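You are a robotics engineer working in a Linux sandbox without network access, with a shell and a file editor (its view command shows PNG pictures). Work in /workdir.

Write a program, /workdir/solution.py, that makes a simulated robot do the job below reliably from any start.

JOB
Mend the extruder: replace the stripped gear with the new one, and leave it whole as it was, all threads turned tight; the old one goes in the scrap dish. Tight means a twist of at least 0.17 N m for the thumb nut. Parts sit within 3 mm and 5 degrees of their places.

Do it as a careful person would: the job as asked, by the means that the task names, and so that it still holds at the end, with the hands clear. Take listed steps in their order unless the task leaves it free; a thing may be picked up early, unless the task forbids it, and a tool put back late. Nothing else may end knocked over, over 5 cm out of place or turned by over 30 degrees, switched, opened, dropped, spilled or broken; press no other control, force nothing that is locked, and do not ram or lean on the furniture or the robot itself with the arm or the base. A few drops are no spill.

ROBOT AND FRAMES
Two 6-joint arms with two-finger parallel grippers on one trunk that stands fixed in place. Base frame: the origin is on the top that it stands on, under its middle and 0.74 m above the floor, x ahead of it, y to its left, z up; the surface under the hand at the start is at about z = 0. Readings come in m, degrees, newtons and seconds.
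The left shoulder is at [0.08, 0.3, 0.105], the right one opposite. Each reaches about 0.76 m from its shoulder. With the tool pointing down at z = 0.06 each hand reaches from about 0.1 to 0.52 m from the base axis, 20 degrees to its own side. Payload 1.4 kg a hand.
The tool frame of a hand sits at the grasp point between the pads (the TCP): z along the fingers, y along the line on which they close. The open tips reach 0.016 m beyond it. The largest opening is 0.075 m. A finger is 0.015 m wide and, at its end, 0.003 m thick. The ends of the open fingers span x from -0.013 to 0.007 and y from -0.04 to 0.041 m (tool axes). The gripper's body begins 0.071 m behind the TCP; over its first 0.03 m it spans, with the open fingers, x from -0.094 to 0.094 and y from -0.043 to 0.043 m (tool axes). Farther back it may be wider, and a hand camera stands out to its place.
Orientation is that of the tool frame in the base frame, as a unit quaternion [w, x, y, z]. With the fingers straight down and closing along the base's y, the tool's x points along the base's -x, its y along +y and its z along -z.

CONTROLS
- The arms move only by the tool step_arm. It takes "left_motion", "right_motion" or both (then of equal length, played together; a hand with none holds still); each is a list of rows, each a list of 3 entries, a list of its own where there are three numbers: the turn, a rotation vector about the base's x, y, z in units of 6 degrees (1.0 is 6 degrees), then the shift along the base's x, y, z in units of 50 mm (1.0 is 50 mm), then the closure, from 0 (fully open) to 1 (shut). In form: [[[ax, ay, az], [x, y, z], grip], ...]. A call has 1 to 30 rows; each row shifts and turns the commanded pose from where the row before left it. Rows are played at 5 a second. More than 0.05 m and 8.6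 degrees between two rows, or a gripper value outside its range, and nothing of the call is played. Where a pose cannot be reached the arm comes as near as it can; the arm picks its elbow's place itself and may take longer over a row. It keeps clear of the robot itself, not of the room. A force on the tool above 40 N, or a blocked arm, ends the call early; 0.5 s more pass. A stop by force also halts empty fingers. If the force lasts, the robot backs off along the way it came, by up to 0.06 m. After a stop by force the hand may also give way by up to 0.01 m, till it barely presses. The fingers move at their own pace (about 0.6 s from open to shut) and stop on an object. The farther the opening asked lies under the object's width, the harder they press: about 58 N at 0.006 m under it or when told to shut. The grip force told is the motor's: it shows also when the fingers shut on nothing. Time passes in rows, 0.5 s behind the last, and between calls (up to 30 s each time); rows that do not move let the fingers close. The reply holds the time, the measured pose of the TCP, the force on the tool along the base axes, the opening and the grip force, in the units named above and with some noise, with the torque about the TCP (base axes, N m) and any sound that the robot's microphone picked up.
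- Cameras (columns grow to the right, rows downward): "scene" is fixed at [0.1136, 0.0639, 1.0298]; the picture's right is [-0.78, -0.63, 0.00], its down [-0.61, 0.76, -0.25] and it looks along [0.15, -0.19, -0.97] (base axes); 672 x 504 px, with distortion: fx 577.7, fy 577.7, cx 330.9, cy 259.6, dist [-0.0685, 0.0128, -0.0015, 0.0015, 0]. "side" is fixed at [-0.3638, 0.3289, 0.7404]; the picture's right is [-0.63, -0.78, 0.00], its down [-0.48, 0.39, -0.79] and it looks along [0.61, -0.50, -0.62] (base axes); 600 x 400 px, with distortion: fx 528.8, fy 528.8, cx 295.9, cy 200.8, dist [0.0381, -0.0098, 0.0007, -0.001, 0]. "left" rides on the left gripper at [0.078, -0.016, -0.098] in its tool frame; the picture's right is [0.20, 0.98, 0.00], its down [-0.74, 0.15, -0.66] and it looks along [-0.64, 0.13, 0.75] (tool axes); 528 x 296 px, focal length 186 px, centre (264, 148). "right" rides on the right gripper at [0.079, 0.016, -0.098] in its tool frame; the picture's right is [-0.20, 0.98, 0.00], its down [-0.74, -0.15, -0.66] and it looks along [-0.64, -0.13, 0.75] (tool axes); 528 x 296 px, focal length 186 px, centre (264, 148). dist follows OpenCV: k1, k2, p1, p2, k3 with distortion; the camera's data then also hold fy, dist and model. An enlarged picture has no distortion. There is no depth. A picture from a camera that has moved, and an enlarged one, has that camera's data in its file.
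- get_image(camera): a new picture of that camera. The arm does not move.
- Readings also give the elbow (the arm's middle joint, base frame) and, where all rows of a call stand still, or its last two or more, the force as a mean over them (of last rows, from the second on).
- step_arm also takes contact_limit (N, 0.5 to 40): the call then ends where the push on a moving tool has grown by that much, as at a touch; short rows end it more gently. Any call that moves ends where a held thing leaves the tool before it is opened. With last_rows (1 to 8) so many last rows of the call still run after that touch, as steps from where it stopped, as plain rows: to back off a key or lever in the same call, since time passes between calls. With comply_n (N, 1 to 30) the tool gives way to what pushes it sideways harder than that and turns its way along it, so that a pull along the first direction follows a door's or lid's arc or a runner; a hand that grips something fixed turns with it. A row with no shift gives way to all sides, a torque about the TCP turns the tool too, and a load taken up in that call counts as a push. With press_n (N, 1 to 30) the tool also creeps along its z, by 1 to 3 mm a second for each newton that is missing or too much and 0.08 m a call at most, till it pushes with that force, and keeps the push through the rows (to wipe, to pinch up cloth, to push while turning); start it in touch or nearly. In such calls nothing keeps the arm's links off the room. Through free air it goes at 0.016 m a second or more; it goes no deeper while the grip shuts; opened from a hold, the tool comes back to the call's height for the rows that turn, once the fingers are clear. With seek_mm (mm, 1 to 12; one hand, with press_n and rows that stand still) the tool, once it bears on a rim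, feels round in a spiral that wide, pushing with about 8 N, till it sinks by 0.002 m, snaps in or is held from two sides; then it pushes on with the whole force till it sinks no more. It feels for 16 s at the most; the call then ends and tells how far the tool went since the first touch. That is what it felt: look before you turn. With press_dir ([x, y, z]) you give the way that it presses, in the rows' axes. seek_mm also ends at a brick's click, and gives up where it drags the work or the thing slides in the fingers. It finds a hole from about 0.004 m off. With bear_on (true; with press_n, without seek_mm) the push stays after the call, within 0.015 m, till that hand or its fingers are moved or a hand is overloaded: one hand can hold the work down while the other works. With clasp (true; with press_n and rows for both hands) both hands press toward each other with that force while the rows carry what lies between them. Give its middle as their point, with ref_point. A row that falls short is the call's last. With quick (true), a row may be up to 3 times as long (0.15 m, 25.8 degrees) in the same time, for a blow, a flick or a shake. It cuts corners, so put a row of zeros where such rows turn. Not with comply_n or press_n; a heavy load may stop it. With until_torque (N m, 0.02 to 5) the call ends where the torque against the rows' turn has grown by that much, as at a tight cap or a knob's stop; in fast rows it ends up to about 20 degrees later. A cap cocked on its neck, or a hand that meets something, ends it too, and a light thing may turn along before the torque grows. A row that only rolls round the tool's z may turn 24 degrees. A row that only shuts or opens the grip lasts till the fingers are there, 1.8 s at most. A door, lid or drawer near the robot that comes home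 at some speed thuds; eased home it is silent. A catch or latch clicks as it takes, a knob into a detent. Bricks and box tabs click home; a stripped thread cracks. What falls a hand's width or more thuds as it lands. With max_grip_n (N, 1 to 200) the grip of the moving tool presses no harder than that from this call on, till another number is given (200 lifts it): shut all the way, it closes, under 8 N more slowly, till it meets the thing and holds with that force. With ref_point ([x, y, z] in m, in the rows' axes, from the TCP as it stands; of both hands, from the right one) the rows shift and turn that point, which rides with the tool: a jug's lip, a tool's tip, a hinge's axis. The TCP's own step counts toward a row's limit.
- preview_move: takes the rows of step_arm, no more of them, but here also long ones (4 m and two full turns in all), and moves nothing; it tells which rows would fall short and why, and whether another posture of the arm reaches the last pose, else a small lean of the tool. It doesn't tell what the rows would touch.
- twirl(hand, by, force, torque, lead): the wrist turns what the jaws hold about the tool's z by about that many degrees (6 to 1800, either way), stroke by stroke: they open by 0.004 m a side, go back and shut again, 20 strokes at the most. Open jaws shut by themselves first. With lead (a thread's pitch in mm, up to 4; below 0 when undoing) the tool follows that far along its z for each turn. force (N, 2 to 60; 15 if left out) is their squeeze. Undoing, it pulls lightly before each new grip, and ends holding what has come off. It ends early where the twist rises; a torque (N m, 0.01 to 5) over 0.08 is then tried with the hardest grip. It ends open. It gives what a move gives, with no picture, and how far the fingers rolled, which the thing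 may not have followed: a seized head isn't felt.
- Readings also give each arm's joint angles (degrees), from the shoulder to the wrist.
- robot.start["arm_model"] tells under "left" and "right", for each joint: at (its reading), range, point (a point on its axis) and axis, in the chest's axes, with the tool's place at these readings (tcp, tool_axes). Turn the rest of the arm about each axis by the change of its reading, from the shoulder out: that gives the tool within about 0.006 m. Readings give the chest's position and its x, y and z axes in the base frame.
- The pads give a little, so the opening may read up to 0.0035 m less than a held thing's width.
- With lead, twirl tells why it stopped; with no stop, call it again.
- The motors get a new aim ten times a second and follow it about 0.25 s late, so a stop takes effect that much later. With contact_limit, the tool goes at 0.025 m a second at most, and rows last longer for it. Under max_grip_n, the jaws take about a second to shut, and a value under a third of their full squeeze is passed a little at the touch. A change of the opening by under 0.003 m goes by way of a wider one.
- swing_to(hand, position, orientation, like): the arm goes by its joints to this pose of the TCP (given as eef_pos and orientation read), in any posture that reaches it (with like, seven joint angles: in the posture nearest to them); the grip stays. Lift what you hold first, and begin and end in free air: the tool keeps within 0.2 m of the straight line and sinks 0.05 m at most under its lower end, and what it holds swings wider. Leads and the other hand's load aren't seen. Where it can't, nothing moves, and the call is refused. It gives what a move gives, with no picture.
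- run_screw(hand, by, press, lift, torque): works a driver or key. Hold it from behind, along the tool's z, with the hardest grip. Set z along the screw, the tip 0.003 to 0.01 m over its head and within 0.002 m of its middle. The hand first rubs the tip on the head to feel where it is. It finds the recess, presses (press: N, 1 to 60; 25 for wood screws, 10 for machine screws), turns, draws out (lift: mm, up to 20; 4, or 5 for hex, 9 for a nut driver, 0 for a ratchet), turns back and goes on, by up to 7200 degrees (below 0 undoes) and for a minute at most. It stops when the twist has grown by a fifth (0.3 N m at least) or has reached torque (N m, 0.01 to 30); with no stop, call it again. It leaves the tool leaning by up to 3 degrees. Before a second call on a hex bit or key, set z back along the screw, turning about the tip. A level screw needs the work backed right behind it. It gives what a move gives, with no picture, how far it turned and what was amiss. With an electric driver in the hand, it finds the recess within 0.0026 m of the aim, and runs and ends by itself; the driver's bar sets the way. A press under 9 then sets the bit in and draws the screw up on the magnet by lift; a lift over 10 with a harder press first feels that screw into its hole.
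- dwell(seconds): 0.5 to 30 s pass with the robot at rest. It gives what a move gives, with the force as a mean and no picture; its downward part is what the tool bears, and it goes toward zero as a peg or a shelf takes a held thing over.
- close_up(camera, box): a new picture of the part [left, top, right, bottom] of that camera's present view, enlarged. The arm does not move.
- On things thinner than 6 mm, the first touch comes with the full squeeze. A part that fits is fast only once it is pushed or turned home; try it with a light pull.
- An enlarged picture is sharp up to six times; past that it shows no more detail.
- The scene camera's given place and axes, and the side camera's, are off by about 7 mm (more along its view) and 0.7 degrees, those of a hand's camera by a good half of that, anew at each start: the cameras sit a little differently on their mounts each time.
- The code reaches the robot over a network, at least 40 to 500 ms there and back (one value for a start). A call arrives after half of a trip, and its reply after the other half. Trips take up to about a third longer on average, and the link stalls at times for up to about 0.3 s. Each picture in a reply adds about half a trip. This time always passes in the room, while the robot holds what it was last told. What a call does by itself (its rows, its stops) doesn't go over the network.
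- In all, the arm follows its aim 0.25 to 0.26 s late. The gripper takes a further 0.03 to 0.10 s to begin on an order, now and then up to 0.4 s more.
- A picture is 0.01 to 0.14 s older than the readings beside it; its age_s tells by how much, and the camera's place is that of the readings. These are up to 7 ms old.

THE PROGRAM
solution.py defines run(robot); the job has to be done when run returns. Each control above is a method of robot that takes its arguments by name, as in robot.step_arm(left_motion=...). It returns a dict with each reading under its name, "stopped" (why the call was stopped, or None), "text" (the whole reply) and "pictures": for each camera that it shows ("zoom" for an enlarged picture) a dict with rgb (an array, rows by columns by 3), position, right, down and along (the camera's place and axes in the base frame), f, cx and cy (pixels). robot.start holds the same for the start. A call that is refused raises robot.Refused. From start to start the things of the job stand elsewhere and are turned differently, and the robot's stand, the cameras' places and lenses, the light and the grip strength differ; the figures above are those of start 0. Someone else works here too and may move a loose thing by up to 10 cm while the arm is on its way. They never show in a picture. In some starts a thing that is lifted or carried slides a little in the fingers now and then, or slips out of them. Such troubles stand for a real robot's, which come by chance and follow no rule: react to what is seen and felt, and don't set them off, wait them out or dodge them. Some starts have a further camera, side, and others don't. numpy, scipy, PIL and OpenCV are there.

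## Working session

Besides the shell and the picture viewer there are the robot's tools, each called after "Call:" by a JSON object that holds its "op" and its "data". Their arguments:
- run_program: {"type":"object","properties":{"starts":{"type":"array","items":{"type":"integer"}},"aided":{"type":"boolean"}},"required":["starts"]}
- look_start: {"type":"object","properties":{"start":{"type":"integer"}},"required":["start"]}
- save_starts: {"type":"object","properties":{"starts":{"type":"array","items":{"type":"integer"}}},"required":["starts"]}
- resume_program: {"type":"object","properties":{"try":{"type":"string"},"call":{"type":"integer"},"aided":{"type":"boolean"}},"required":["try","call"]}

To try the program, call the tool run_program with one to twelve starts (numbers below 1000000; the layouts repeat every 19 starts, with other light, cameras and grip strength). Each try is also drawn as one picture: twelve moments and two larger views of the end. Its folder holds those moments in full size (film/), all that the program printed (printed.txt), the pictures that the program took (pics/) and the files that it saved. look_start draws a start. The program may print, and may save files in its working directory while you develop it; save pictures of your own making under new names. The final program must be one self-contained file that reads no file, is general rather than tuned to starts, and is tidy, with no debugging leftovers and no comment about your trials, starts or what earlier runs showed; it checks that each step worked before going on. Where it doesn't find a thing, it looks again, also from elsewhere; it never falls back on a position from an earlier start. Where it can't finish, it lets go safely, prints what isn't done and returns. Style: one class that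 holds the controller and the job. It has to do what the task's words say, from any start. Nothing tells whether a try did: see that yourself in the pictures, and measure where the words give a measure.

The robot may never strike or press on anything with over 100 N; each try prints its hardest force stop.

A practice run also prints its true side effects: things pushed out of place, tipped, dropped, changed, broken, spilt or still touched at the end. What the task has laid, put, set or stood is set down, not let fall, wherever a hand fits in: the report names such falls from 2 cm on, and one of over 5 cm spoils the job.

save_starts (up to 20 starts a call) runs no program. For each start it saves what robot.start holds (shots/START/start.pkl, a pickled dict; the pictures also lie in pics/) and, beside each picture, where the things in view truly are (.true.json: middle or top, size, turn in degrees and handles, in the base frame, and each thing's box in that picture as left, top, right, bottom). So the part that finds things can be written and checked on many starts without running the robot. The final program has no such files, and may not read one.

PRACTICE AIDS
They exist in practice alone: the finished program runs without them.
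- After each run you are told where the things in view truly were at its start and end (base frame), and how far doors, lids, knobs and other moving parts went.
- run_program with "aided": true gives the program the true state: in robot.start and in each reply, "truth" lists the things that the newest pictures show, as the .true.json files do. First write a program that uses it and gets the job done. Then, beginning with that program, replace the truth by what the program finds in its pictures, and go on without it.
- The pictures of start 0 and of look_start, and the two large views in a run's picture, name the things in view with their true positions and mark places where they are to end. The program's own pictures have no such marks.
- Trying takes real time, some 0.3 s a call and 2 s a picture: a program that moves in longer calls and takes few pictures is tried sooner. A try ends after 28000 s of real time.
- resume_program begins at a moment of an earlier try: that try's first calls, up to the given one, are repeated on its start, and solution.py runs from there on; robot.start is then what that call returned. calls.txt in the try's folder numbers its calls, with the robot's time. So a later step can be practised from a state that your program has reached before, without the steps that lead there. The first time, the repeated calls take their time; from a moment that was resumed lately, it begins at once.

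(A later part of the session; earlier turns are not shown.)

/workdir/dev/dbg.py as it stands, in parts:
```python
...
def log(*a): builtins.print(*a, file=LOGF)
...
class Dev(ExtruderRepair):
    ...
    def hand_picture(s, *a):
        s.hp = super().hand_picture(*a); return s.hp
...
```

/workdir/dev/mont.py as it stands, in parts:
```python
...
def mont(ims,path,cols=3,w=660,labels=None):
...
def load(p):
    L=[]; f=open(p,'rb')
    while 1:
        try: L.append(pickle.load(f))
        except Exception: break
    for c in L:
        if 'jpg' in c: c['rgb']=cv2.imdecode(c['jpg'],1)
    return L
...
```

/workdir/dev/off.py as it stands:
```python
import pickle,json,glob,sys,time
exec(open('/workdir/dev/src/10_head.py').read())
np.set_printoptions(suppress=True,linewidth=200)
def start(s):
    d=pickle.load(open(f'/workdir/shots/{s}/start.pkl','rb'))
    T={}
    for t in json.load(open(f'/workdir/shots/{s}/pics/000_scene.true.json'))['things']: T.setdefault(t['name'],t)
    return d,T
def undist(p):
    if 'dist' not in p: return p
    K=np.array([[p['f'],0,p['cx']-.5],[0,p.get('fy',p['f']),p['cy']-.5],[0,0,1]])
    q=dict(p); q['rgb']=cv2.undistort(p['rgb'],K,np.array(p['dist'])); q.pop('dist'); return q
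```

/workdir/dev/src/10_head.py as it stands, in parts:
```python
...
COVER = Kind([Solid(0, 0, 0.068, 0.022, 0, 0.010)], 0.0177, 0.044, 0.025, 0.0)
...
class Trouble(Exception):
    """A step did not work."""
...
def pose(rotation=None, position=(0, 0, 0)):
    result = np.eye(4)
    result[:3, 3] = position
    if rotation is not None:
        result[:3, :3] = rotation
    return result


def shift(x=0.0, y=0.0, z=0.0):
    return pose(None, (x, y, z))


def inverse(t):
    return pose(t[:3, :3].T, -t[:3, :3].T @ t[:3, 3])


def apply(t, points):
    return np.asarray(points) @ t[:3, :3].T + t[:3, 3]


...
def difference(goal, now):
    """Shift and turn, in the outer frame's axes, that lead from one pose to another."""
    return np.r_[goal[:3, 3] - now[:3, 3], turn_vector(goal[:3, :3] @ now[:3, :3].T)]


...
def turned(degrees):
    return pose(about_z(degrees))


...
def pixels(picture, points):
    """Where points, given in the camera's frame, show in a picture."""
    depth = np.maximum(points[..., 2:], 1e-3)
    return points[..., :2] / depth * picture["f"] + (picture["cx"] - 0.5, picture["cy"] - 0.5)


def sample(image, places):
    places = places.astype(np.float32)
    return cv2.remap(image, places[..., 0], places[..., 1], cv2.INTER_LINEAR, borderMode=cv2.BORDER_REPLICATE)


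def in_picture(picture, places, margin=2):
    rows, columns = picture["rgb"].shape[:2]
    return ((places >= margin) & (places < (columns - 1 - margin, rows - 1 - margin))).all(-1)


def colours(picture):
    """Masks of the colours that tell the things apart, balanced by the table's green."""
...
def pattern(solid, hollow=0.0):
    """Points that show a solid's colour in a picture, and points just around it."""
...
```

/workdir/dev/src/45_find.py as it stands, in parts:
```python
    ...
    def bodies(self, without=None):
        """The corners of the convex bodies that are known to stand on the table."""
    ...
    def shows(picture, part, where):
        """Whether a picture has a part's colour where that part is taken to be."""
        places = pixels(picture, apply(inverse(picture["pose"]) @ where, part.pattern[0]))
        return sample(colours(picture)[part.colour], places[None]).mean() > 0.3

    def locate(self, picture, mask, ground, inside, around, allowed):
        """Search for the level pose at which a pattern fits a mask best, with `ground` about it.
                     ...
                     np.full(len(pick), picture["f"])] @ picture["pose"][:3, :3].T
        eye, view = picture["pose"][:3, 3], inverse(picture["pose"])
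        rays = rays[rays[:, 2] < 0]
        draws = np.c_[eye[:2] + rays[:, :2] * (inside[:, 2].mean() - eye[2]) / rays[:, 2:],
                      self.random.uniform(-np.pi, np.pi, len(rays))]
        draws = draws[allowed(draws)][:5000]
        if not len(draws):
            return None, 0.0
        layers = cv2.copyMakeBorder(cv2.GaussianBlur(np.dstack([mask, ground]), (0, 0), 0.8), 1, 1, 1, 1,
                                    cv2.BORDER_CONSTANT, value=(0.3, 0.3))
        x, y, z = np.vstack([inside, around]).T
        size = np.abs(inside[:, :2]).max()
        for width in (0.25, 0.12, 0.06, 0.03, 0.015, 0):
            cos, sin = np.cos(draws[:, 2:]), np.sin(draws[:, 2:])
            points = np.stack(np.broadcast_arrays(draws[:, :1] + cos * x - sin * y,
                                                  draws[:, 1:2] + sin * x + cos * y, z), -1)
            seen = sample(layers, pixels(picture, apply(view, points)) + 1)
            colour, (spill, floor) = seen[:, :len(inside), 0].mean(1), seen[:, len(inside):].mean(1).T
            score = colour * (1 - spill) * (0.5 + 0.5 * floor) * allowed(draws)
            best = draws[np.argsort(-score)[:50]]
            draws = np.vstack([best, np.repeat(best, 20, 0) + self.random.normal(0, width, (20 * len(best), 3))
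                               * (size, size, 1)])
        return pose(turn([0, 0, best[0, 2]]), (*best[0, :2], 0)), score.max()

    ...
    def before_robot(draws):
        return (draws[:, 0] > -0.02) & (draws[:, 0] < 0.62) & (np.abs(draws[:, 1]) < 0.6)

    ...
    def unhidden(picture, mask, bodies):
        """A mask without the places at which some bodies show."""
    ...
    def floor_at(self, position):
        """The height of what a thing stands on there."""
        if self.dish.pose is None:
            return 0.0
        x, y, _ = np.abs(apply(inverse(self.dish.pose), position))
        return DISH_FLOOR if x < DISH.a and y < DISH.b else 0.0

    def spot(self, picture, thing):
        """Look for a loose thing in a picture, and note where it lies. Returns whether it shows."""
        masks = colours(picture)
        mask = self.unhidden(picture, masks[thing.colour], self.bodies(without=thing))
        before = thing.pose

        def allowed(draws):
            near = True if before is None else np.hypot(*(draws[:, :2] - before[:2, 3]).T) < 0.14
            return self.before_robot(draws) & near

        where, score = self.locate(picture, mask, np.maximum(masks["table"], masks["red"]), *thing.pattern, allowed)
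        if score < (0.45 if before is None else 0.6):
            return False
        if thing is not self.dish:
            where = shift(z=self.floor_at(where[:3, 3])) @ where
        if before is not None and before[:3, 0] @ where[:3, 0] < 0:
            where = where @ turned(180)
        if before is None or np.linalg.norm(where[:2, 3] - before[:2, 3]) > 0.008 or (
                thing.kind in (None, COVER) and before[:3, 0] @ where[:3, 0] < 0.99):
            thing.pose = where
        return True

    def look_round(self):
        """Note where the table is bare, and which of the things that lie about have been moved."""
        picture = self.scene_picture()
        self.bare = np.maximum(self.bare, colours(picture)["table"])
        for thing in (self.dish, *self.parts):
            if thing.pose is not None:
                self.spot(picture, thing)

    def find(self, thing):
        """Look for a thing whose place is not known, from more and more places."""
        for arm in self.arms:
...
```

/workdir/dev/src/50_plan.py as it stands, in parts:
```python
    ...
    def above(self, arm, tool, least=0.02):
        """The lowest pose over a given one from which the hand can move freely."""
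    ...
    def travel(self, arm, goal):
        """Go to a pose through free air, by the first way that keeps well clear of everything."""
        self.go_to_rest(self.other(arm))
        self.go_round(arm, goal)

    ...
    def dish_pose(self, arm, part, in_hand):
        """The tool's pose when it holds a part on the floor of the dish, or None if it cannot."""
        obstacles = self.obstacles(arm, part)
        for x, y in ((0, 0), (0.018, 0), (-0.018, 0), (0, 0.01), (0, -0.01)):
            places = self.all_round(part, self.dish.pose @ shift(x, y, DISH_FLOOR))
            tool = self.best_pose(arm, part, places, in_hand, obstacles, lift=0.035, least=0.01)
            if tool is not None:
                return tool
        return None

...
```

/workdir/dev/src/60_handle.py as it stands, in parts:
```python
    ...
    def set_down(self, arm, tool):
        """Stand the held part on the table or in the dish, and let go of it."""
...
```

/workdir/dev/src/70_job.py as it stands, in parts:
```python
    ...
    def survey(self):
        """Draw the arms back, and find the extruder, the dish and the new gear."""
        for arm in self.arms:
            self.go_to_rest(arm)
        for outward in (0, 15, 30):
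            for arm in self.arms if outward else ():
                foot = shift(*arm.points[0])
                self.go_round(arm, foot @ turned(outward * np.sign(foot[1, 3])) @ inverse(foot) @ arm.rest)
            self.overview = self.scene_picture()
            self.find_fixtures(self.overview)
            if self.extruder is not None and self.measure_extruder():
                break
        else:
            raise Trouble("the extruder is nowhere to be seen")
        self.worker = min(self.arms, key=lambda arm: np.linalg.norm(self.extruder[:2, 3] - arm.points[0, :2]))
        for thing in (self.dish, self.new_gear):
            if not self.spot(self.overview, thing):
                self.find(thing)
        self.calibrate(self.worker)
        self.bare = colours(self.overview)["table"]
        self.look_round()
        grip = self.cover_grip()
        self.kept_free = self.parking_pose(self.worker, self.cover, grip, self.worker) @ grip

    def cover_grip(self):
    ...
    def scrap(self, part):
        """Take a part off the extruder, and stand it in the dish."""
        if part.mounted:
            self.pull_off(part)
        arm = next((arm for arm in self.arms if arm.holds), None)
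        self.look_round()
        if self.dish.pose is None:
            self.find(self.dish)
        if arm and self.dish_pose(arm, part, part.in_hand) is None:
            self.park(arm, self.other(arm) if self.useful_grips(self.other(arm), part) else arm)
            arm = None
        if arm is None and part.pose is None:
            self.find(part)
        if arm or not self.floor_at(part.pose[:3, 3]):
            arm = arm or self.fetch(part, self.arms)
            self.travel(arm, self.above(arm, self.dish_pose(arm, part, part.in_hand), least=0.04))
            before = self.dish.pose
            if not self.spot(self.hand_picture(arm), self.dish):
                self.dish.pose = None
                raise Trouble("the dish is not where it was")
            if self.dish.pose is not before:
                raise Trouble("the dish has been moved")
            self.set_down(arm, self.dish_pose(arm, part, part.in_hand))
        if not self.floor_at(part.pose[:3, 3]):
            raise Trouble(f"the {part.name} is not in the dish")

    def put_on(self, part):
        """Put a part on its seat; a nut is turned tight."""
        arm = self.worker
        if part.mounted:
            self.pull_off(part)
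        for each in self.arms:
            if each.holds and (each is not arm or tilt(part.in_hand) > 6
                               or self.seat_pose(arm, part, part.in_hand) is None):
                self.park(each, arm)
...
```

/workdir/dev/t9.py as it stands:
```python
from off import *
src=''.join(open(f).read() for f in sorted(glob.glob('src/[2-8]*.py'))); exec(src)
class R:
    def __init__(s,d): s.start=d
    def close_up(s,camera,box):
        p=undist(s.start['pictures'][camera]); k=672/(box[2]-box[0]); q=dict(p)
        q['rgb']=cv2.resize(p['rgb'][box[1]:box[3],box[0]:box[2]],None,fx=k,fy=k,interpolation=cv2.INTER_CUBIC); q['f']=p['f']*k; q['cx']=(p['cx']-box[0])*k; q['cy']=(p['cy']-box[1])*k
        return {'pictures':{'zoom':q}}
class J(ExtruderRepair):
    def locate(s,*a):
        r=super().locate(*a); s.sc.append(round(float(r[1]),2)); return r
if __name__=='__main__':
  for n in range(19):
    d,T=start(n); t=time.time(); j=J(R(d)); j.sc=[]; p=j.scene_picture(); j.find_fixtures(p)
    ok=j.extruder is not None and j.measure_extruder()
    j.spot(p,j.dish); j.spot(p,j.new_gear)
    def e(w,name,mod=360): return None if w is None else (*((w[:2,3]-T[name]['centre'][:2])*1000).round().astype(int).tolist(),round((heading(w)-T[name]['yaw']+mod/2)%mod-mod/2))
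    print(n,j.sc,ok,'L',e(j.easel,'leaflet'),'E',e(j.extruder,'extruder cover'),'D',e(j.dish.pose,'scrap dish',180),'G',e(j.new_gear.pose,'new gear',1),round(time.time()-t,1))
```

Call:
{"op": "run_program", "data": {"starts": [0,1,3,7], "aided": true}}

```text
start 0: the program ran to its end; ended at 476 s after 262 calls; force stops 0; side effects: ex gear worn is still touched; picture: runs/016_start0/film.png
truly, at the start (base frame, m): new gear middle [0.113, -0.08, 0.01], turned -165.0 degrees; extruder cover middle [0.235, 0.03, 0.087], turned -90.0 degrees; thumb nut middle [0.235, 0.086, 0.099], turned -90.0 degrees; thumb nut middle [0.235, -0.026, 0.099], turned -90.0 degrees; feed knob middle [0.235, 0.039, 0.103], turned -90.0 degrees; stripped gear middle [0.235, 0.015, 0.069], turned -90.0 degrees; scrap top [0.222, -0.133, 0.004], turned -176.0 degrees; scrap dish middle [0.222, -0.133, 0.013], turned -176.0 degrees; leaflet middle [0.531, -0.01, 0.133], turned -72.0 degrees; filament spool middle [0.615, -0.51, 0.033], turned 144.0 degrees; stock carton middle [0.615, 0.55, 0.055], turned -95.0 degrees
truly, at the end (base frame, m): new gear middle [0.113, -0.08, 0.01], turned -165.0 degrees; extruder cover middle [0.244, 0.193, 0.005], turned 0.0 degrees; thumb nut middle [0.269, 0.295, 0.007], turned -107.0 degrees; thumb nut middle [0.345, 0.292, 0.007], turned 52.0 degrees; feed knob middle [0.084, 0.093, 0.009], turned -28.0 degrees; stripped gear middle [0.22, -0.129, 0.062], turned -5.0 degrees; scrap top [0.222, -0.133, 0.004], turned -176.0 degrees; scrap dish middle [0.222, -0.133, 0.013], turned -176.0 degrees; leaflet middle [0.531, -0.01, 0.133], turned -72.0 degrees; filament spool middle [0.615, -0.51, 0.033], turned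 144.0 degrees
Trouble: the dish is not where it was.
Trouble: the dish is not where it was.
Trouble: the dish is not where it was.
Trouble: the dish is not where it was.
Trouble: the dish is not where it was.
Trouble: the dish is not where it was.
Trouble: the dish is not where it was.
Trouble: the dish is not where it was.
rm, taker))
                    ~~~~~~~~~~~~~~~~~^^^^^^^^^^^^^
  File "solution.py", line 1111, in useful_grips
    return [grip for grip in grips if self.dish_pose(arm, part, grip) is not None]
                                      ~~~~~~~~~~~~~~^^^^^^^^^^^^^^^^^
  File "solution.py", line 1101, in dish_pose
    places = self.all_round(part, self.dish.pose @ shift(x, y, DISH_FLOOR))
                                  ~~~~~~~~~~~~~~~^~~~~~~~~~~~~~~~~~~~~~~~~
ValueError: matmul: Input operand 0 does not have enough dimensions (has 0, gufunc core with signature (n?,k),(k,m?)->(n?,m?) requires 1)

start 1: the program ran to its end; ended at 534 s after 280 calls; force stops 0; side effects: ex gear worn is still touched; picture: runs/016_start1/film.png
truly, at the start (base frame, m): new gear middle [0.307, 0.005, 0.01], turned 115.0 degrees; extruder cover middle [0.235, 0.13, 0.087], turned -90.0 degrees; thumb nut middle [0.235, 0.186, 0.099], turned -90.0 degrees; thumb nut middle [0.235, 0.074, 0.099], turned -90.0 degrees; feed knob middle [0.235, 0.139, 0.103], turned -90.0 degrees; scrap top [0.245, -0.17, 0.004], turned -90.0 degrees; scrap dish middle [0.245, -0.17, 0.013], turned -90.0 degrees; filament spool middle [0.615, -0.41, 0.033], turned 144.0 degrees; leaflet middle [0.553, 0.16, 0.133], turned -72.0 degrees
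truly, at the end (base frame, m): new gear middle [0.307, 0.005, 0.01], turned 115.0 degrees; extruder cover middle [0.264, 0.293, 0.005], turned 0.0 degrees; thumb nut middle [0.082, 0.118, 0.007], turned -120.0 degrees; thumb nut middle [0.141, 0.016, 0.007], turned -162.0 degrees; feed knob middle [0.34, 0.195, 0.009], turned -111.0 degrees; scrap dish middle [0.245, -0.17, 0.013], turned -90.0 degrees; filament spool middle [0.615, -0.41, 0.033], turned 144.0 degrees; leaflet middle [0.553, 0.16, 0.133], turned -72.0 degrees
Trouble: the dish is not where it was.
Trouble: the dish is not where it was.
Trouble: the dish is not where it was.
Trouble: the dish is not where it was.
Trouble: the dish is not where it was.
Trouble: the dish is not where it was.
Trouble: the dish is not where it was.
Trouble: the dish is not where it was.
rm, taker))
                    ~~~~~~~~~~~~~~~~~^^^^^^^^^^^^^
  File "solution.py", line 1111, in useful_grips
    return [grip for grip in grips if self.dish_pose(arm, part, grip) is not None]
                                      ~~~~~~~~~~~~~~^^^^^^^^^^^^^^^^^
  File "solution.py", line 1101, in dish_pose
    places = self.all_round(part, self.dish.pose @ shift(x, y, DISH_FLOOR))
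                                  ~~~~~~~~~~~~~~~^~~~~~~~~~~~~~~~~~~~~~~~~
ValueError: matmul: Input operand 0 does not have enough dimensions (has 0, gufunc core with signature (n?,k),(k,m?)->(n?,m?) requires 1)

start 3: the program ran to its end; ended at 581 s after 297 calls; force stops 0; side effects: ex gear worn is still touched; picture: runs/016_start3/film.png
truly, at the start (base frame, m): new gear middle [0.199, -0.111, 0.01], turned 117.0 degrees; extruder cover middle [0.235, 0.03, 0.087], turned -90.0 degrees; thumb nut middle [0.235, 0.086, 0.099], turned -90.0 degrees; thumb nut middle [0.235, -0.026, 0.099], turned -90.0 degrees; feed knob middle [0.235, 0.039, 0.103], turned -90.0 degrees; stripped gear middle [0.235, 0.015, 0.069], turned -90.0 degrees; scrap top [0.245, -0.27, 0.004], turned -90.0 degrees; leaflet middle [0.427, 0.148, 0.133], turned -90.0 degrees; scrap dish middle [0.245, -0.27, 0.013], turned -90.0 degrees; filament spool middle [0.615, -0.51, 0.033], turned 144.0 degrees; stock carton middle [0.615, 0.55, 0.055], turned -95.0 degrees
truly, at the end (base frame, m): new gear middle [0.199, -0.111, 0.01], turned 117.0 degrees; extruder cover middle [0.253, 0.241, 0.005], turned 90.0 degrees; thumb nut middle [0.254, 0.384, 0.007], turned -44.0 degrees; thumb nut middle [0.334, 0.42, 0.007], turned -36.0 degrees; feed knob middle [0.091, 0.122, 0.009], turned -50.0 degrees; stripped gear middle [0.246, -0.271, 0.074], turned 90.0 degrees; scrap top [0.245, -0.27, 0.004], turned -90.0 degrees; scrap dish middle [0.245, -0.27, 0.013], turned -90.0 degrees; leaflet middle [0.427, 0.148, 0.133], turned -90.0 degrees; stock carton middle [0.615, 0.55, 0.055], turned -95.0 degrees; filament spool middle [0.615, -0.51, 0.033],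 turned 144.0 degrees
Trouble: the dish is not where it was.
Trouble: the dish is not where it was.
Trouble: the dish is not where it was.
Trouble: the dish is not where it was.
Trouble: the dish is not where it was.
Trouble: the dish is not where it was.
Trouble: the dish is not where it was.
Trouble: the dish is not where it was.
rm, taker))
                    ~~~~~~~~~~~~~~~~~^^^^^^^^^^^^^
  File "solution.py", line 1111, in useful_grips
    return [grip for grip in grips if self.dish_pose(arm, part, grip) is not None]
                                      ~~~~~~~~~~~~~~^^^^^^^^^^^^^^^^^
  File "solution.py", line 1101, in dish_pose
    places = self.all_round(part, self.dish.pose @ shift(x, y, DISH_FLOOR))
                                  ~~~~~~~~~~~~~~~^~~~~~~~~~~~~~~~~~~~~~~~~
ValueError: matmul: Input operand 0 does not have enough dimensions (has 0, gufunc core with signature (n?,k),(k,m?)->(n?,m?) requires 1)

start 7: the program ran to its end; ended at 505 s after 249 calls; force stops 0; side effects: ex gear worn is still touched; picture: runs/016_start7/film.png
truly, at the start (base frame, m): new gear middle [0.306, 0.131, 0.01], turned -167.0 degrees; extruder cover middle [0.235, 0.13, 0.087], turned -90.0 degrees; thumb nut middle [0.235, 0.186, 0.099], turned -90.0 degrees; thumb nut middle [0.235, 0.074, 0.099], turned -90.0 degrees; feed knob middle [0.235, 0.139, 0.103], turned -90.0 degrees; scrap top [0.234, -0.065, 0.004], turned 178.0 degrees; filament spool middle [0.615, -0.41, 0.033], turned 144.0 degrees; leaflet middle [0.5, 0.032, 0.133], turned -94.0 degrees; scrap dish middle [0.234, -0.065, 0.013], turned 178.0 degrees; stock carton middle [0.615, 0.65, 0.055], turned -95.0 degrees
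truly, at the end (base frame, m): new gear middle [0.306, 0.131, 0.01], turned -167.0 degrees; extruder cover middle [0.276, 0.292, 0.005], turned 0.0 degrees; thumb nut middle [0.356, 0.192, 0.007], turned -34.0 degrees; thumb nut middle [0.318, 0.392, 0.007], turned -82.0 degrees; feed knob middle [0.096, 0.131, 0.009], turned 120.0 degrees; stripped gear middle [0.235, -0.067, 0.06], turned -89.0 degrees; scrap top [0.234, -0.065, 0.004], turned 178.0 degrees; scrap dish middle [0.234, -0.065, 0.013], turned 178.0 degrees; leaflet middle [0.5, 0.032, 0.133], turned -94.0 degrees; filament spool middle [0.615, -0.41, 0.033], turned 144.0 degrees
Trouble: the dish is not where it was.
Trouble: the dish is not where it was.
Trouble: the dish is not where it was.
Trouble: the dish is not where it was.
Trouble: the dish is not where it was.
Trouble: the dish is not where it was.
Trouble: the dish is not where it was.
Trouble: the dish is not where it was.
rm, taker))
                    ~~~~~~~~~~~~~~~~~^^^^^^^^^^^^^
  File "solution.py", line 1111, in useful_grips
    return [grip for grip in grips if self.dish_pose(arm, part, grip) is not None]
                                      ~~~~~~~~~~~~~~^^^^^^^^^^^^^^^^^
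  File "solution.py", line 1101, in dish_pose
    places = self.all_round(part, self.dish.pose @ shift(x, y, DISH_FLOOR))
                                  ~~~~~~~~~~~~~~~^~~~~~~~~~~~~~~~~~~~~~~~~
ValueError: matmul: Input operand 0 does not have enough dimensions (has 0, gufunc core with signature (n?,k),(k,m?)->(n?,m?) requires 1)
```

```bash
cd /workdir/runs/016_start0; grep -v '  \. ' log.txt | cut -c1-150 | head -130
```

```text
CKPT 0
#0 0s go_round left [262.9 354.4 160. ]
      TRUE new gear [113. -80.  10.] {'yaw': -165.0, 'tilt': 0}
      TRUE extruder cover [235.  30.  87.] {'yaw': -90.0, 'tilt': 0}
      TRUE thumb nut [235.  86.  99.] {'yaw': -90.0, 'tilt': 0}
      TRUE thumb nut# [235. -26.  99.] {'yaw': -90.0, 'tilt': 0}
      TRUE feed knob [235.  39. 103.] {'yaw': -90.0, 'tilt': 0}
      TRUE stripped gear [235.  15.  69.] {'yaw': -90.0, 'tilt': 0}
      TRUE scrap [0 0 0] {'yaw': -176.0}
      TRUE scrap dish [ 222. -133.   13.] {'yaw': -176.0, 'tilt': 0}
      TRUE leaflet [531. -10. 133.] {'yaw': -72.0, 'tilt': 0}
      TRUE filament spool [ 615. -510.   33.] {'yaw': 144.0, 'tilt': 0}
      TRUE stock carton [615. 550.  55.] {'yaw': -95.0, 'tilt': 0}
#1 3s go_round right [ 262.9 -354.4  160. ]
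#3 5s   locate[0] 0.95 (array([525.9,  -4.3]), -72)
#3 5s   locate[0] 0.74 (array([232.1,  35.1]), 89)
#4 5s   fit[1] n21 sh1.00 e962 [-1.2  1.1 -7.1] [0.  0.3 0.4] 0.8s
#4 5s   locate[0] 0.82 (array([ 219.3, -126.6]), 3)
#4 5s   locate[0] 0.94 (array([109.6, -72.4]), 143)
#4 5s calibrate left
#4 5s  go_round left [262.9 354.4 160. ]
#6 8s  tips[2] left True [-1.9  4.2  0.2]
#6 8s  go_round left [232.4  36.5 165. ]
#8 13s    fit[3] n21 sh0.91 e782 [11.1  1.7  3.8] [ 0.2 -1.5  3.6] 0.7s
#8 13s  go_round left [232.4  36.5 165. ]
#10 17s    fit[4] n21 sh0.97 e864 [ 1.7  0.5 -0.3] [ 0.4 -0.3  0.3] 0.6s
#10 17s  go_round left [232.4  36.5 165. ]
#12 22s    fit[5] n21 sh0.81 e469 [ 0.1 -1.2  0.8] [-0.2  0.  -0.3] 1.0s
#12 22s look_round
#13 22s    locate[6] 0.65 (array([ 218.5, -127.3]), -176)
#13 22s    locate[6] 0.94 (array([109.7, -72.3]), -37)
>>> Done: find the things.
CKPT 13
#13 22s take_off feed knob
#13 22s  reach_round left feed knob [232.5  45.5 112. ]
#13 22s   go_round left [232.5  45.5 132. ]
#15 27s     fit[7] n21 sh0.91 e718 [-0.1  0.  -0.5] [-0.1  0.   0.2] 0.4s
#18 30s     fit[8] n21 sh0.91 e721 [ 0.1 -0.1 -0.1] [-0.   0.   0.1] 0.6s
#20 32s     fit[9] n21 sh0.95 e676 [ 0.3 -0.3 -0. ] [-0. -0. -0.] 0.6s
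#21 34s  take_hold left feed knob
#22 35s  draw_off left feed knob
      TRUE feed knob [235.  39. 106.] {'yaw': -90.0, 'tilt': 0}
      TRUE feed knob [235.  39. 109.] {'yaw': -90.0, 'tilt': 0}
      TRUE feed knob [236.  38. 116.] {'yaw': -90.0, 'tilt': 0}
      TRUE feed knob [236.  37. 121.] {'yaw': -90.0, 'tilt': 0}
#26 40s    draw_off -> True raised 0.0
#27 40s    fit[10] n2 sh0.68 e255 [-0.3 -0.   0.5] [-0.2  0.6  0. ] 0.4s
#27 40s    held [ 0.5 -0.  17.3] axis [-0.5  0.2] at [233.4  43.9 112.9]
#27 40s  park left left
#27 40s   look_round
#28 40s      locate[11] 0.80 (array([ 218.7, -126.6]), -177)
#28 40s      locate[11] 0.94 (array([109.6, -72.2]), -97)
#28 40s   set_down left [ 80.3 100.   17.4]
#28 40s    go_round left [ 80.3 100.   37.4]
      TRUE feed knob [80. 95. 28.] {'yaw': -30.0, 'tilt': 0}
#30 47s      fit[12] n2 sh0.74 e253 [ 0.5  0.1 -0.7] [0.1 1.7 0. ] 0.4s
#30 47s      held [ 0.   0.1 18. ] axis [-2.2  0.1] at [ 76.1 101.6  20.2]
      TRUE feed knob [83. 95. 27.] {'yaw': -30.0, 'tilt': 1}
      TRUE feed knob [84. 95. 27.] {'yaw': -30.0, 'tilt': 2}
      TRUE feed knob [84. 93. 14.] {'yaw': -30.0, 'tilt': 2}
#33 51s    lower left 0.02
      TRUE feed knob [84. 93. 12.] {'yaw': -30.0, 'tilt': 2}
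      TRUE feed knob [84. 92. 10.] {'yaw': -30.0, 'tilt': 2}
      TRUE feed knob [84. 93.  9.] {'yaw': -30.0, 'tilt': 2}
#36 55s      lower -> True
#36 55s    let_go left
#40 60s      fit[13] n2 sh0.77 e290 [-0.6 -0.1  2.6] [-0.2  0.3 -0. ] 0.4s
>>> Done: take off the feed knob.
CKPT 40
#40 60s take_off first thumb nut
#40 60s  unscrew left first thumb nut
#40 60s   swing left first thumb nut
#40 60s     swing -> (-130.22496685666775, 39.77503314333226) raised 0.0
#40 60s   reach_round left first thumb nut [232.8  92.5 110.5]
#40 60s    go_round left [232.8  92.5 135.5]
#43 69s      fit[14] n19 sh0.76 e663 [-0.5  1.4 -0.5] [-0.1 -0.2  0.3] 1.1s
#46 73s      fit[15] n19 sh0.79 e625 [ 0.9  0.1 -0.1] [ 0.1 -0.1 -0. ] 0.7s
#50 77s      fit[16] n19 sh0.81 e539 [ 0.3  0.2 -0.2] [ 0.1 -0.   0. ] 0.9s
      TRUE thumb nut [235.  86. 100.] {'yaw': -114.0, 'tilt': 0}
#59 109s   sight_mounted left first thumb nut
#60 109s      fit[17] n19 sh0.79 e491 [ 0.8 -0.1 -0. ] [ 0.1 -0.   0. ] 0.9s
#61 109s      fit[18] n1 sh0.99 e218 [-0.2  0.2  0. ] [0.2 0.9 0. ] 0.2s
#61 109s     sight_mounted -> True raised 1.5
      TRUE thumb nut [235.  86. 101.] {'yaw': 30.0, 'tilt': 0}
      TRUE thumb nut [235.  86. 102.] {'yaw': 4.0, 'tilt': 0}
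#69 140s   sight_mounted left first thumb nut
#70 140s      fit[19] n19 sh0.81 e481 [ 0.7 -0.5  0.1] [-0.1 -0.1 -0. ] 0.8s
#71 140s      fit[20] n1 sh0.98 e218 [-0.3  0.1  0.1] [0.1 1.  0. ] 0.2s
#71 140s     sight_mounted -> True raised 3.1
      TRUE thumb nut [235.  86. 103.] {'yaw': 146.0, 'tilt': 0}
#78 168s   take_hold left first thumb nut
#79 169s   draw_off left first thumb nut
#81 171s     draw_off -> False raised 4.3
#82 175s   sight_mounted left first thumb nut
#83 175s      fit[21] n19 sh0.81 e475 [ 0.3 -0.9 -0. ] [-0.1 -0.  -0.1] 0.8s
#84 175s      fit[22] n1 sh0.98 e218 [-0.2  0.2  0.3] [ 0.3  0.8 -0. ] 0.2s
#84 175s     sight_mounted -> True raised 4.6
      TRUE thumb nut [235.  85. 107.] {'yaw': -71.0, 'tilt': 0}
#85 180s   take_hold left first thumb nut
      TRUE thumb nut [235.  86. 106.] {'yaw': -69.0, 'tilt': 0}
#86 181s   draw_off left first thumb nut
      TRUE thumb nut [235.  86. 111.] {'yaw': -69.0, 'tilt': 0}
      TRUE thumb nut [235.  87. 115.] {'yaw': -69.0, 'tilt': 0}
      TRUE thumb nut [235.  86. 121.] {'yaw': -69.0, 'tilt': 0}
#89 185s     draw_off -> True raised 0.0
#90 185s    fit[23] n1 sh0.99 e138 [-0.9  0.1  1.9] [ 0.   0.1 -0. ] 0.1s
#90 185s    held [-1.6  0.  17.9] axis [-0.3 -0.4] at [231.9  93.3 111.8]
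#90 185s  park left left
#90 185s   look_round
#91 185s      locate[24] 0.82 (array([ 218.8, -126.6]), -177)
#91 185s      locate[24] 0.95 (array([ 82.2, 100.7]), -51)
#91 185s      locate[24] 0.93 (array([109.6, -72.3]), 53)
#91 185s   set_down left [258.3 300.1  17.9]
#91 185s    go_round left [258.3 300.1  37.9]
      TRUE thumb nut [264. 295.  31.] {'yaw': -106.0, 'tilt': 1}
#93 192s      fit[25] n1 sh0.99 e139 [ 0.  0. -0.] [ 0.1 -0.  -0. ] 0.1s
#93 192s      held [-1.7  0.1 17.9] axis [-0.2 -0.4] at [258.1 300.6  21.1]
      TRUE thumb nut [266. 293.  29.] {'yaw': -107.0, 'tilt': 1}
      TRUE thumb nut [268. 294.  17.] {'yaw': -107.0, 'tilt': 2}
#95 195s    lower left 0.02
      TRUE thumb nut [268. 294.  15.] {'yaw': -107.0, 'tilt': 2}
      TRUE thumb nut [268. 294.  13.] {'yaw': -107.0, 'tilt': 2}
      TRUE thumb nut [268. 294.  11.] {'yaw': -107.0, 'tilt': 2}
      TRUE thumb nut [269. 295.   9.] {'yaw': -107.0, 'tilt': 2}
      TRUE thumb nut [269. 295.   8.] {'yaw': -107.0, 'tilt': 2}
      TRUE thumb nut [269. 295.   7.] {'yaw': -107.0, 'tilt': 2}
#101 202s      lower -> True
#101 202s    let_go left
#105 208s      fit[26] n1 sh0.97 e179 [ 0.3  0.6 -2.3] [ 0.2  0.6 -0. ] 0.2s
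>>> Done: take off the first thumb nut.
```

```bash
cd /workdir/runs/016_start0; grep -n 'scrap stripped' log.txt | head -2; awk '/scrap stripped/{c++} c==1' log.txt | cut -c1-170 | tail -22
```

```text
388:#198 398s scrap stripped gear
433:#219 433s scrap stripped gear
      TRUE stripped gear [237.  11.  92.] {'yaw': -90.0, 'tilt': 1}
#213 422s     . l1 [233.8  18.8 108.7] y-91 t0.9 F [-0.08, -0.2, -1.3] Tz 0.01 w 0.0146 58  
#213 422s    draw_off -> True raised 0.0
#214 422s    fit[50] n2 sh0.71 e272 [ 0.5 -0.1 -0.2] [-0.3  1.4 -0. ] 0.4s
#214 422s    held [-0.7 -0.1 27. ] axis [-1.3  0.4] at [234.7  18.2  81.9]
#214 422s  look_round
#215 422s     locate[51] 0.61 (array([ 217.6, -127.2]), 2)
#215 422s     locate[51] 0.95 (array([ 82.4, 100.6]), 41)
#215 422s     locate[51] 0.94 (array([267.8, 299.6]), -15)
#215 422s     locate[51] 0.95 (array([344.3, 295.7]), -81)
#215 422s     locate[51] 0.51 (array([286.8, 199.2]), 179)
#215 422s     locate[51] 0.93 (array([109.6, -72.3]), -127)
#215 422s  go_round left [ 218.  -126.5   71. ]
      TRUE stripped gear [ 224. -131.   58.] {'yaw': -8.0, 'tilt': 4}
#216 430s     . l21 [ 218.3 -124.1   74.9] y-8 t4.0 F [0.18, 0.03, 0.37] Tz -0.01 w 0.0146 58  
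#217 430s    locate[52] 0.57 (array([ 209.5, -137. ]), -88)
>>> Trouble: the dish is not where it was.
#217 430s back_off stripped gear
      TRUE stripped gear [ 224. -131.   57.] {'yaw': -8.0, 'tilt': 4}
#218 432s    . l1 [ 218.2 -124.2   74.8] y-8 t4.0 F [0.56, -0.09, 0.6] Tz -0.01 w 0.0146 58  
      TRUE stripped gear [ 225. -133.   68.] {'yaw': -8.0, 'tilt': 5}
#219 433s    . l2 [ 219.3 -126.5   84.8] y-8 t4.7 F [-1.34, 3.97, -1.35] Tz -0.04 w 0.0146 58  
```

```bash
cd /workdir/dev; python3 - <<'E'
from mont import *
ims=[];lab=[]
for n in (0,1,3,7):
    L=load(f'/workdir/runs/016_start{n}/log.pkl')
    H=[(i,c) for i,c in enumerate(L) if 'locate' in c['tag'] and c['rgb'].shape[0]<400]
    ims+= [H[0][1]['rgb'][:,:,::-1], L[H[0][0]-1]['rgb'][:,:,::-1]]; lab+=[f'{n} {H[0][0]}','']
mont(ims,'/tmp/m1.png',2,700,lab)
E
```

```text
(no output)
```

View /tmp/m1.png

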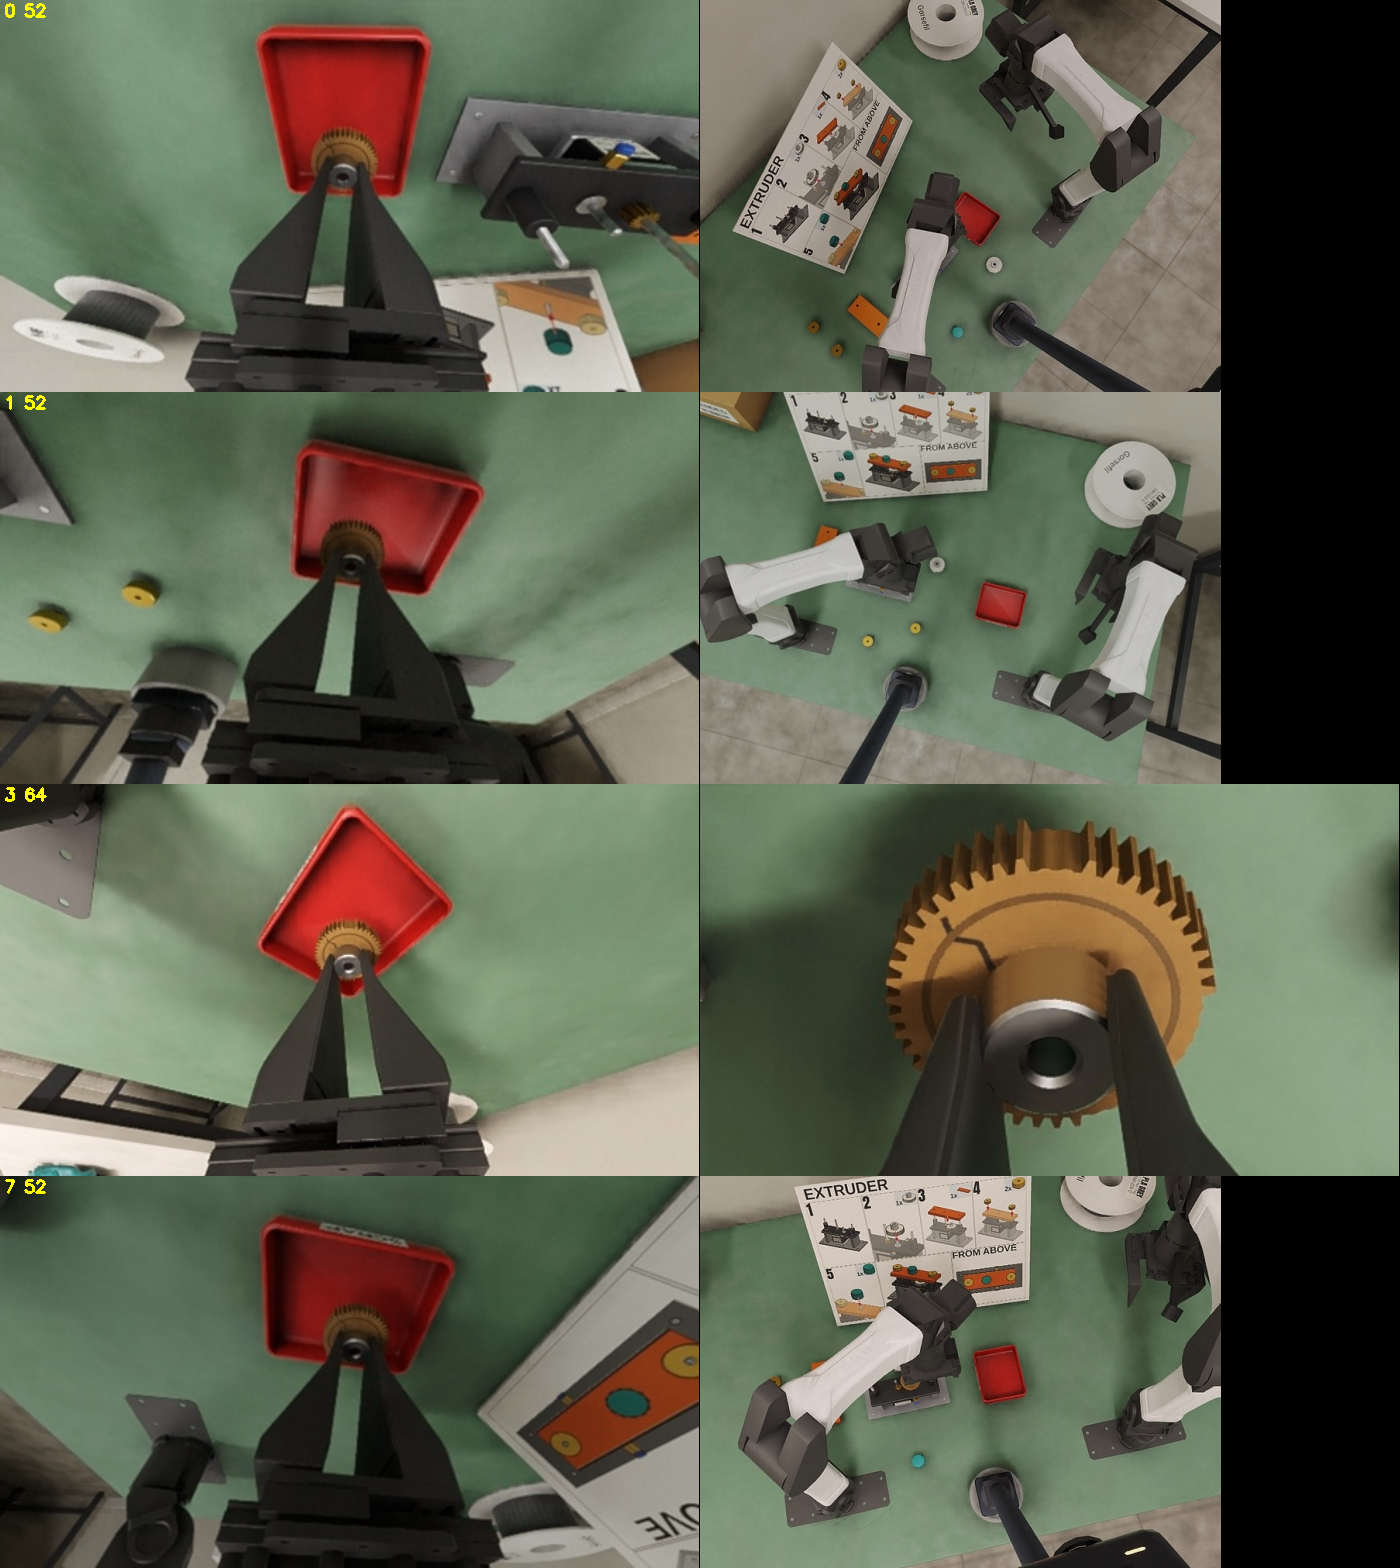

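```bash
cd /workdir/dev; python3 - <<'E'
p='src/45_find.py'; s=open(p).read()
s=s.replace('''        layers = cv2.copyMakeBorder(cv2.GaussianBlur(np.dstack([mask, ground]), (0, 0), 0.8), 1, 1, 1, 1,
                                    cv2.BORDER_CONSTANT, value=(0.3, 0.3))
''','''        layers = cv2.copyMakeBorder(cv2.GaussianBlur(np.dstack([mask, ground]), (0, 0), 0.8), 1, 1, 1, 1,
                                    cv2.BORDER_CONSTANT, value=(0, 0))
''')
s=s.replace('''            colour, (spill, floor) = seen[:, :len(inside), 0].mean(1), seen[:, len(inside):].mean(1).T
            score = colour * (1 - spill) * (0.5 + 0.5 * floor) * allowed(draws)
''','''            (colour, bare), (spill, floor) = seen[:, :len(inside)].mean(1).T, seen[:, len(inside):].mean(1).T
            unseen = np.maximum(1 - colour - bare, 0)
            score = (colour + 0.35 * unseen) * (1 - spill) * (0.6 + 0.4 * floor) * allowed(draws)
''')
a=s.index('    def spot('); b=s.index('    def look_round')
s=s[:a]+'''    def spot(self, picture, thing):
        """Look for a loose thing in a picture, and note where it lies. Returns whether it shows.
        It is taken to have stayed in its place unless the ground shows there, or it shows close by."""
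        masks = colours(picture)
        mask = self.unhidden(picture, masks[thing.colour], self.bodies(without=thing))
        ground = masks["table"] if thing is self.dish else np.maximum(masks["table"], masks["red"])
        before, bare = thing.pose, 1.0
        if before is not None:
            places = pixels(picture, apply(inverse(picture["pose"]) @ before, thing.pattern[0]))
            colour, bare = (sample(np.dstack([mask, ground]), places[None])[0].T * in_picture(picture, places)).mean(1)
            if bare < 0.1:
                return colour > 0.3

        def allowed(draws):
            near = True if before is None else np.hypot(*(draws[:, :2] - before[:2, 3]).T) < 0.16
            return self.before_robot(draws) & near

        where, score = self.locate(picture, mask, ground, *thing.pattern, allowed)
        if score < 0.55:
            if bare > 0.6:
                thing.pose = None
            return False
        if thing is not self.dish:
            where = shift(z=self.floor_at(where[:3, 3])) @ where
        if before is not None and before[:3, 0] @ where[:3, 0] < 0:
            where = where @ turned(180)
        if before is None or np.linalg.norm(where[:2, 3] - before[:2, 3]) > 0.008 or (
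                thing.kind in (None, COVER) and before[:3, 0] @ where[:3, 0] < 0.99):
            thing.pose = where
        return True

'''+s[b:]
s=s.replace('''        for thing in (self.dish, *self.parts):
            if thing.pose is not None:
                self.spot(picture, thing)
''','''        lying = [thing for thing in (self.dish, *self.parts) if thing.pose is not None]
        for thing in lying:
            self.spot(picture, thing)
        for thing in lying:
            if thing.pose is None:
                self.find(thing)
''')
open(p,'w').write(s)

p='src/70_job.py'; s=open(p).read()
a=s.index('            self.travel(arm, self.above(arm, self.dish_pose('); b=s.index('        if not self.floor_at(part.pose[:3, 3]):\n            raise')
s=s[:a]+'''            self.set_down(arm, self.approach_dish(arm, part))
'''+s[b:]
s=s.replace('''    def put_on(self, part):''','''    def approach_dish(self, arm, part):
        """Carry a part over the dish, and see that it is there. Returns the tool's pose for setting the part in."""
        for _ in range(3):
            before, tool = self.dish.pose, self.dish_pose(arm, part, part.in_hand)
            if tool is None:
                break
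            self.travel(arm, self.above(arm, tool, least=0.04))
            if not self.spot(self.hand_picture(arm), self.dish):
                self.dish.pose = None
                break
            if np.linalg.norm(difference(self.dish.pose, before)[:2]) < 0.01:
                return tool
        raise Trouble("the dish is not where it was")

    def put_on(self, part):''')
s=s.replace('''        self.look_round()
        if self.dish.pose is None:
            self.find(self.dish)
        if arm and''','''        if self.dish.pose is None:
            self.find(self.dish)
        self.look_round()
        if arm and''')
open(p,'w').write(s)
p='src/50_plan.py'; s=open(p).read()
s=s.replace('''        obstacles = self.obstacles(arm, part)
        for x, y in ((0, 0), (0.018''','''        if self.dish.pose is None:
            self.find(self.dish)
        obstacles = self.obstacles(arm, part)
        for x, y in ((0, 0), (0.018''')
open(p,'w').write(s)
p='src/70_job.py'; s=open(p).read()
s=s.replace('''        if self.dish.pose is None:
            self.find(self.dish)
        self.look_round()
        if arm and''','''        self.look_round()
        if arm and''')
open(p,'w').write(s)
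E
python3 t9.py | cut -c1-110; cd ../runs/016_start3;  awk '/scrap stripped/{c++} c==1' log.txt | grep -v -e TRUE -e '  \. ' | cut -c1-150 | tail -52
```

```text
0 [0.96, 0.81, 0.85, 0.95] True L (-4, 6, 0) E (-3, 7, 0) D (-3, 6, -1) G (-3, 7, 0) 0.9
1 [0.67, 0.76, 0.82, 0.92] True L (1, 5, 2) E (0, 6, 1) D (5, 4, 0) G (1, 6, 0) 0.9
2 [0.57, 0.25, 0.84, 0.96] False L (-108, -88, 90) E None D (-4, -1, 1) G (-8, 1, 0) 0.3
3 [0.71, 0.8, 0.78, 0.94] True L (-10, 1, 1) E (-11, -2, 0) D (-10, -6, 0) G (-10, -3, 0) 0.9
4 [0.93, 0.76, 0.81, 0.92] True L (0, -6, 0) E (-2, 0, 0) D (-3, -2, -1) G (-2, -1, 0) 1.1
5 [0.65, 0.34, 0.78, 0.95] False L (11, -129, 74) E None D (0, 16, -1) G (0, 18, 0) 0.4
6 [0.61, 0.71, 0.82, 0.94] True L (-13, -14, 2) E (-12, -11, 0) D (-9, -14, 2) G (-11, -11, 0) 0.9
7 [0.89, 0.8, 0.84, 0.87] True L (-9, -13, 1) E (-13, -12, 0) D (-9, -14, 1) G (-10, -11, 0) 0.9
8 [0.97, 0.77, 0.88, 0.98] True L (-5, 6, 0) E (-4, 8, -1) D (-6, 5, -1) G (-5, 5, 0) 0.9
9 [0.93, 0.77, 0.78, 0.97] True L (-2, 3, 0) E (-6, -2, 1) D (0, -6, 1) G (-4, -4, 0) 1.0
10 [0.74, 0.85, 0.82, 0.95] True L (14, 11, 0) E (11, 10, 0) D (10, 8, 0) G (12, 8, 0) 1.0
11 [0.95, 0.73, 0.78, 0.91] True L (-3, -5, 0) E (-4, -5, 0) D (-2, -5, 1) G (-2, -4, 0) 1.7
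12 [0.73, 0.78, 0.8, 0.91] True L (-2, -5, 1) E (-1, 1, 0) D (0, 0, 0) G (-1, -1, 0) 1.2
13 [0.91, 0.83, 0.83, 0.95] True L (-6, -2, 0) E (-4, 5, -1) D (-4, 4, 0) G (-3, 4, 0) 1.2
14 [0.72, 0.82, 0.82, 0.97] True L (-14, 0, 2) E (-10, 1, 0) D (-11, 3, -1) G (-11, 2, 0) 1.2
15 [0.89, 0.83, 0.84, 0.9] True L (-8, -25, 0) E (-8, -21, 0) D (-6, -21, 0) G (-8, -21, 0) 0.9
16 [0.8, 0.79, 0.78, 0.89] True L (13, -4, 1) E (11, 0, 0) D (10, 1, 1) G (11, 0, 0) 0.9
17 [0.91, 0.75, 0.76, 0.89] True L (13, 2, 0) E (14, 3, 0) D (13, 4, -1) G (14, 4, 0) 1.2
18 [0.84, 0.81, 0.84, 0.97] True L (8, 3, 1) E (6, 5, 0) D (7, 3, -1) G (6, 5, 0) 0.9
#215 443s     locate[51] 0.95 (array([244.9, 382.8]), -140)
#215 443s     locate[51] 0.93 (array([324.7, 418.7]), -62)
#215 443s     locate[51] 0.25 (array([241.1, 344.2]), 95)
#215 443s     locate[51] 0.93 (array([ 188.4, -113.4]), -135)
#215 443s  park left right
#215 443s   look_round
#216 443s      locate[52] 0.75 (array([ 235.2, -275.5]), -91)
#216 443s      locate[52] 0.96 (array([ 80.5, 121. ]), -101)
#216 443s      locate[52] 0.95 (array([244.8, 382.7]), -170)
#216 443s      locate[52] 0.93 (array([324.3, 418.5]), -43)
#216 443s      locate[52] 0.25 (array([240.6, 344.6]), -85)
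#216 443s      locate[52] 0.94 (array([ 188.5, -113.7]), 162)
#216 443s   set_down left [140.9 100.8  28.4]
#216 443s    go_round left [140.9 100.8  48.4]
#218 452s      fit[53] n2 sh0.74 e276 [ 0.1  0.  -0.2] [0.  0.1 0. ] 0.4s
#218 452s      held [-0.6 -0.  28.6] axis [-1.6  0.2] at [138.8 100.5  23. ]
#219 454s    lower left 0.02
#223 459s      lower -> True
#223 459s    let_go left
#227 463s      fit[54] n2 sh0.66 e316 [-0.1 -0.6  1.2] [0.3 0.  0. ] 0.4s
#227 463s  fetch stripped gear 
#227 463s   look_round
#228 463s      locate[55] 0.75 (array([ 235.3, -275.3]), -91)
#228 463s      locate[55] 0.61 (array([ 78.8, 120.9]), -134)
#228 463s      locate[55] 0.89 (array([245.2, 382.4]), -32)
#228 463s      locate[55] 0.91 (array([324.3, 418.5]), 77)
#228 463s      locate[55] 0.72 (array([244.5, 240.8]), 92)
#228 463s      locate[55] 0.09 (array([255.1, 180.8]), 128)
#228 463s      locate[55] 0.92 (array([ 188.3, -114. ]), 104)
#228 463s   calibrate right
#228 463s    go_round left [262.6 354.4 160. ]
#229 474s    go_round right [ 262.6 -354.4  160. ]
#231 475s    tips[56] right True [2.9 1.3 0.5]
#231 475s    go_round right [224.6  27.9 165. ]
#233 481s      fit[57] n14 sh0.86 e723 [-6.7  9.4  2.2] [-0.3  1.1  1.4] 0.4s
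#233 481s    go_round right [224.6  27.9 165. ]
#235 484s      fit[58] n14 sh0.81 e586 [0.5 0.1 0.8] [-0.4 -0.3  0.2] 0.7s
#235 484s    go_round right [224.6  27.9 165. ]
#237 489s      fit[59] n14 sh0.82 e772 [-0.8  1.  -0.9] [-0.1  0.2 -0.3] 0.9s
#237 489s   pick_up right stripped gear [139.2 102.7  26.7]
#237 489s    reach_round right stripped gear [139.2 102.7  26.7]
#237 489s     go_round right [139.2 102.7  71.7]
#239 495s       fit[60] n2 sh0.75 e307 [ 0.2 -0.8  1.4] [-0.5 -0.1  0. ] 0.3s
#242 499s       fit[61] n2 sh0.69 e315 [ 0.1 -1.1  1.5] [-0. -0.  0.] 0.4s
#244 501s       fit[62] n2 sh0.66 e264 [ 0.3 -0.1  0.3] [ 0.1 -0.2  0. ] 0.4s
#244 501s    take_hold right stripped gear
#247 504s      fit[63] n2 sh0.72 e276 [-0.2  0.  -1.7] [0.  1.3 0. ] 0.3s
#247 504s      held [ 0.3  0.  28.3] axis [-1.6  0.1] at [137.6 107.   18.6]
#247 504s  go_round right [ 234.8 -275.1   72.3]
#250 514s    locate[64] 0.59 (array([ 238.2, -278. ]), -90)
>>> Trouble: the dish is not where it was.
#250 514s back_off stripped gear
```

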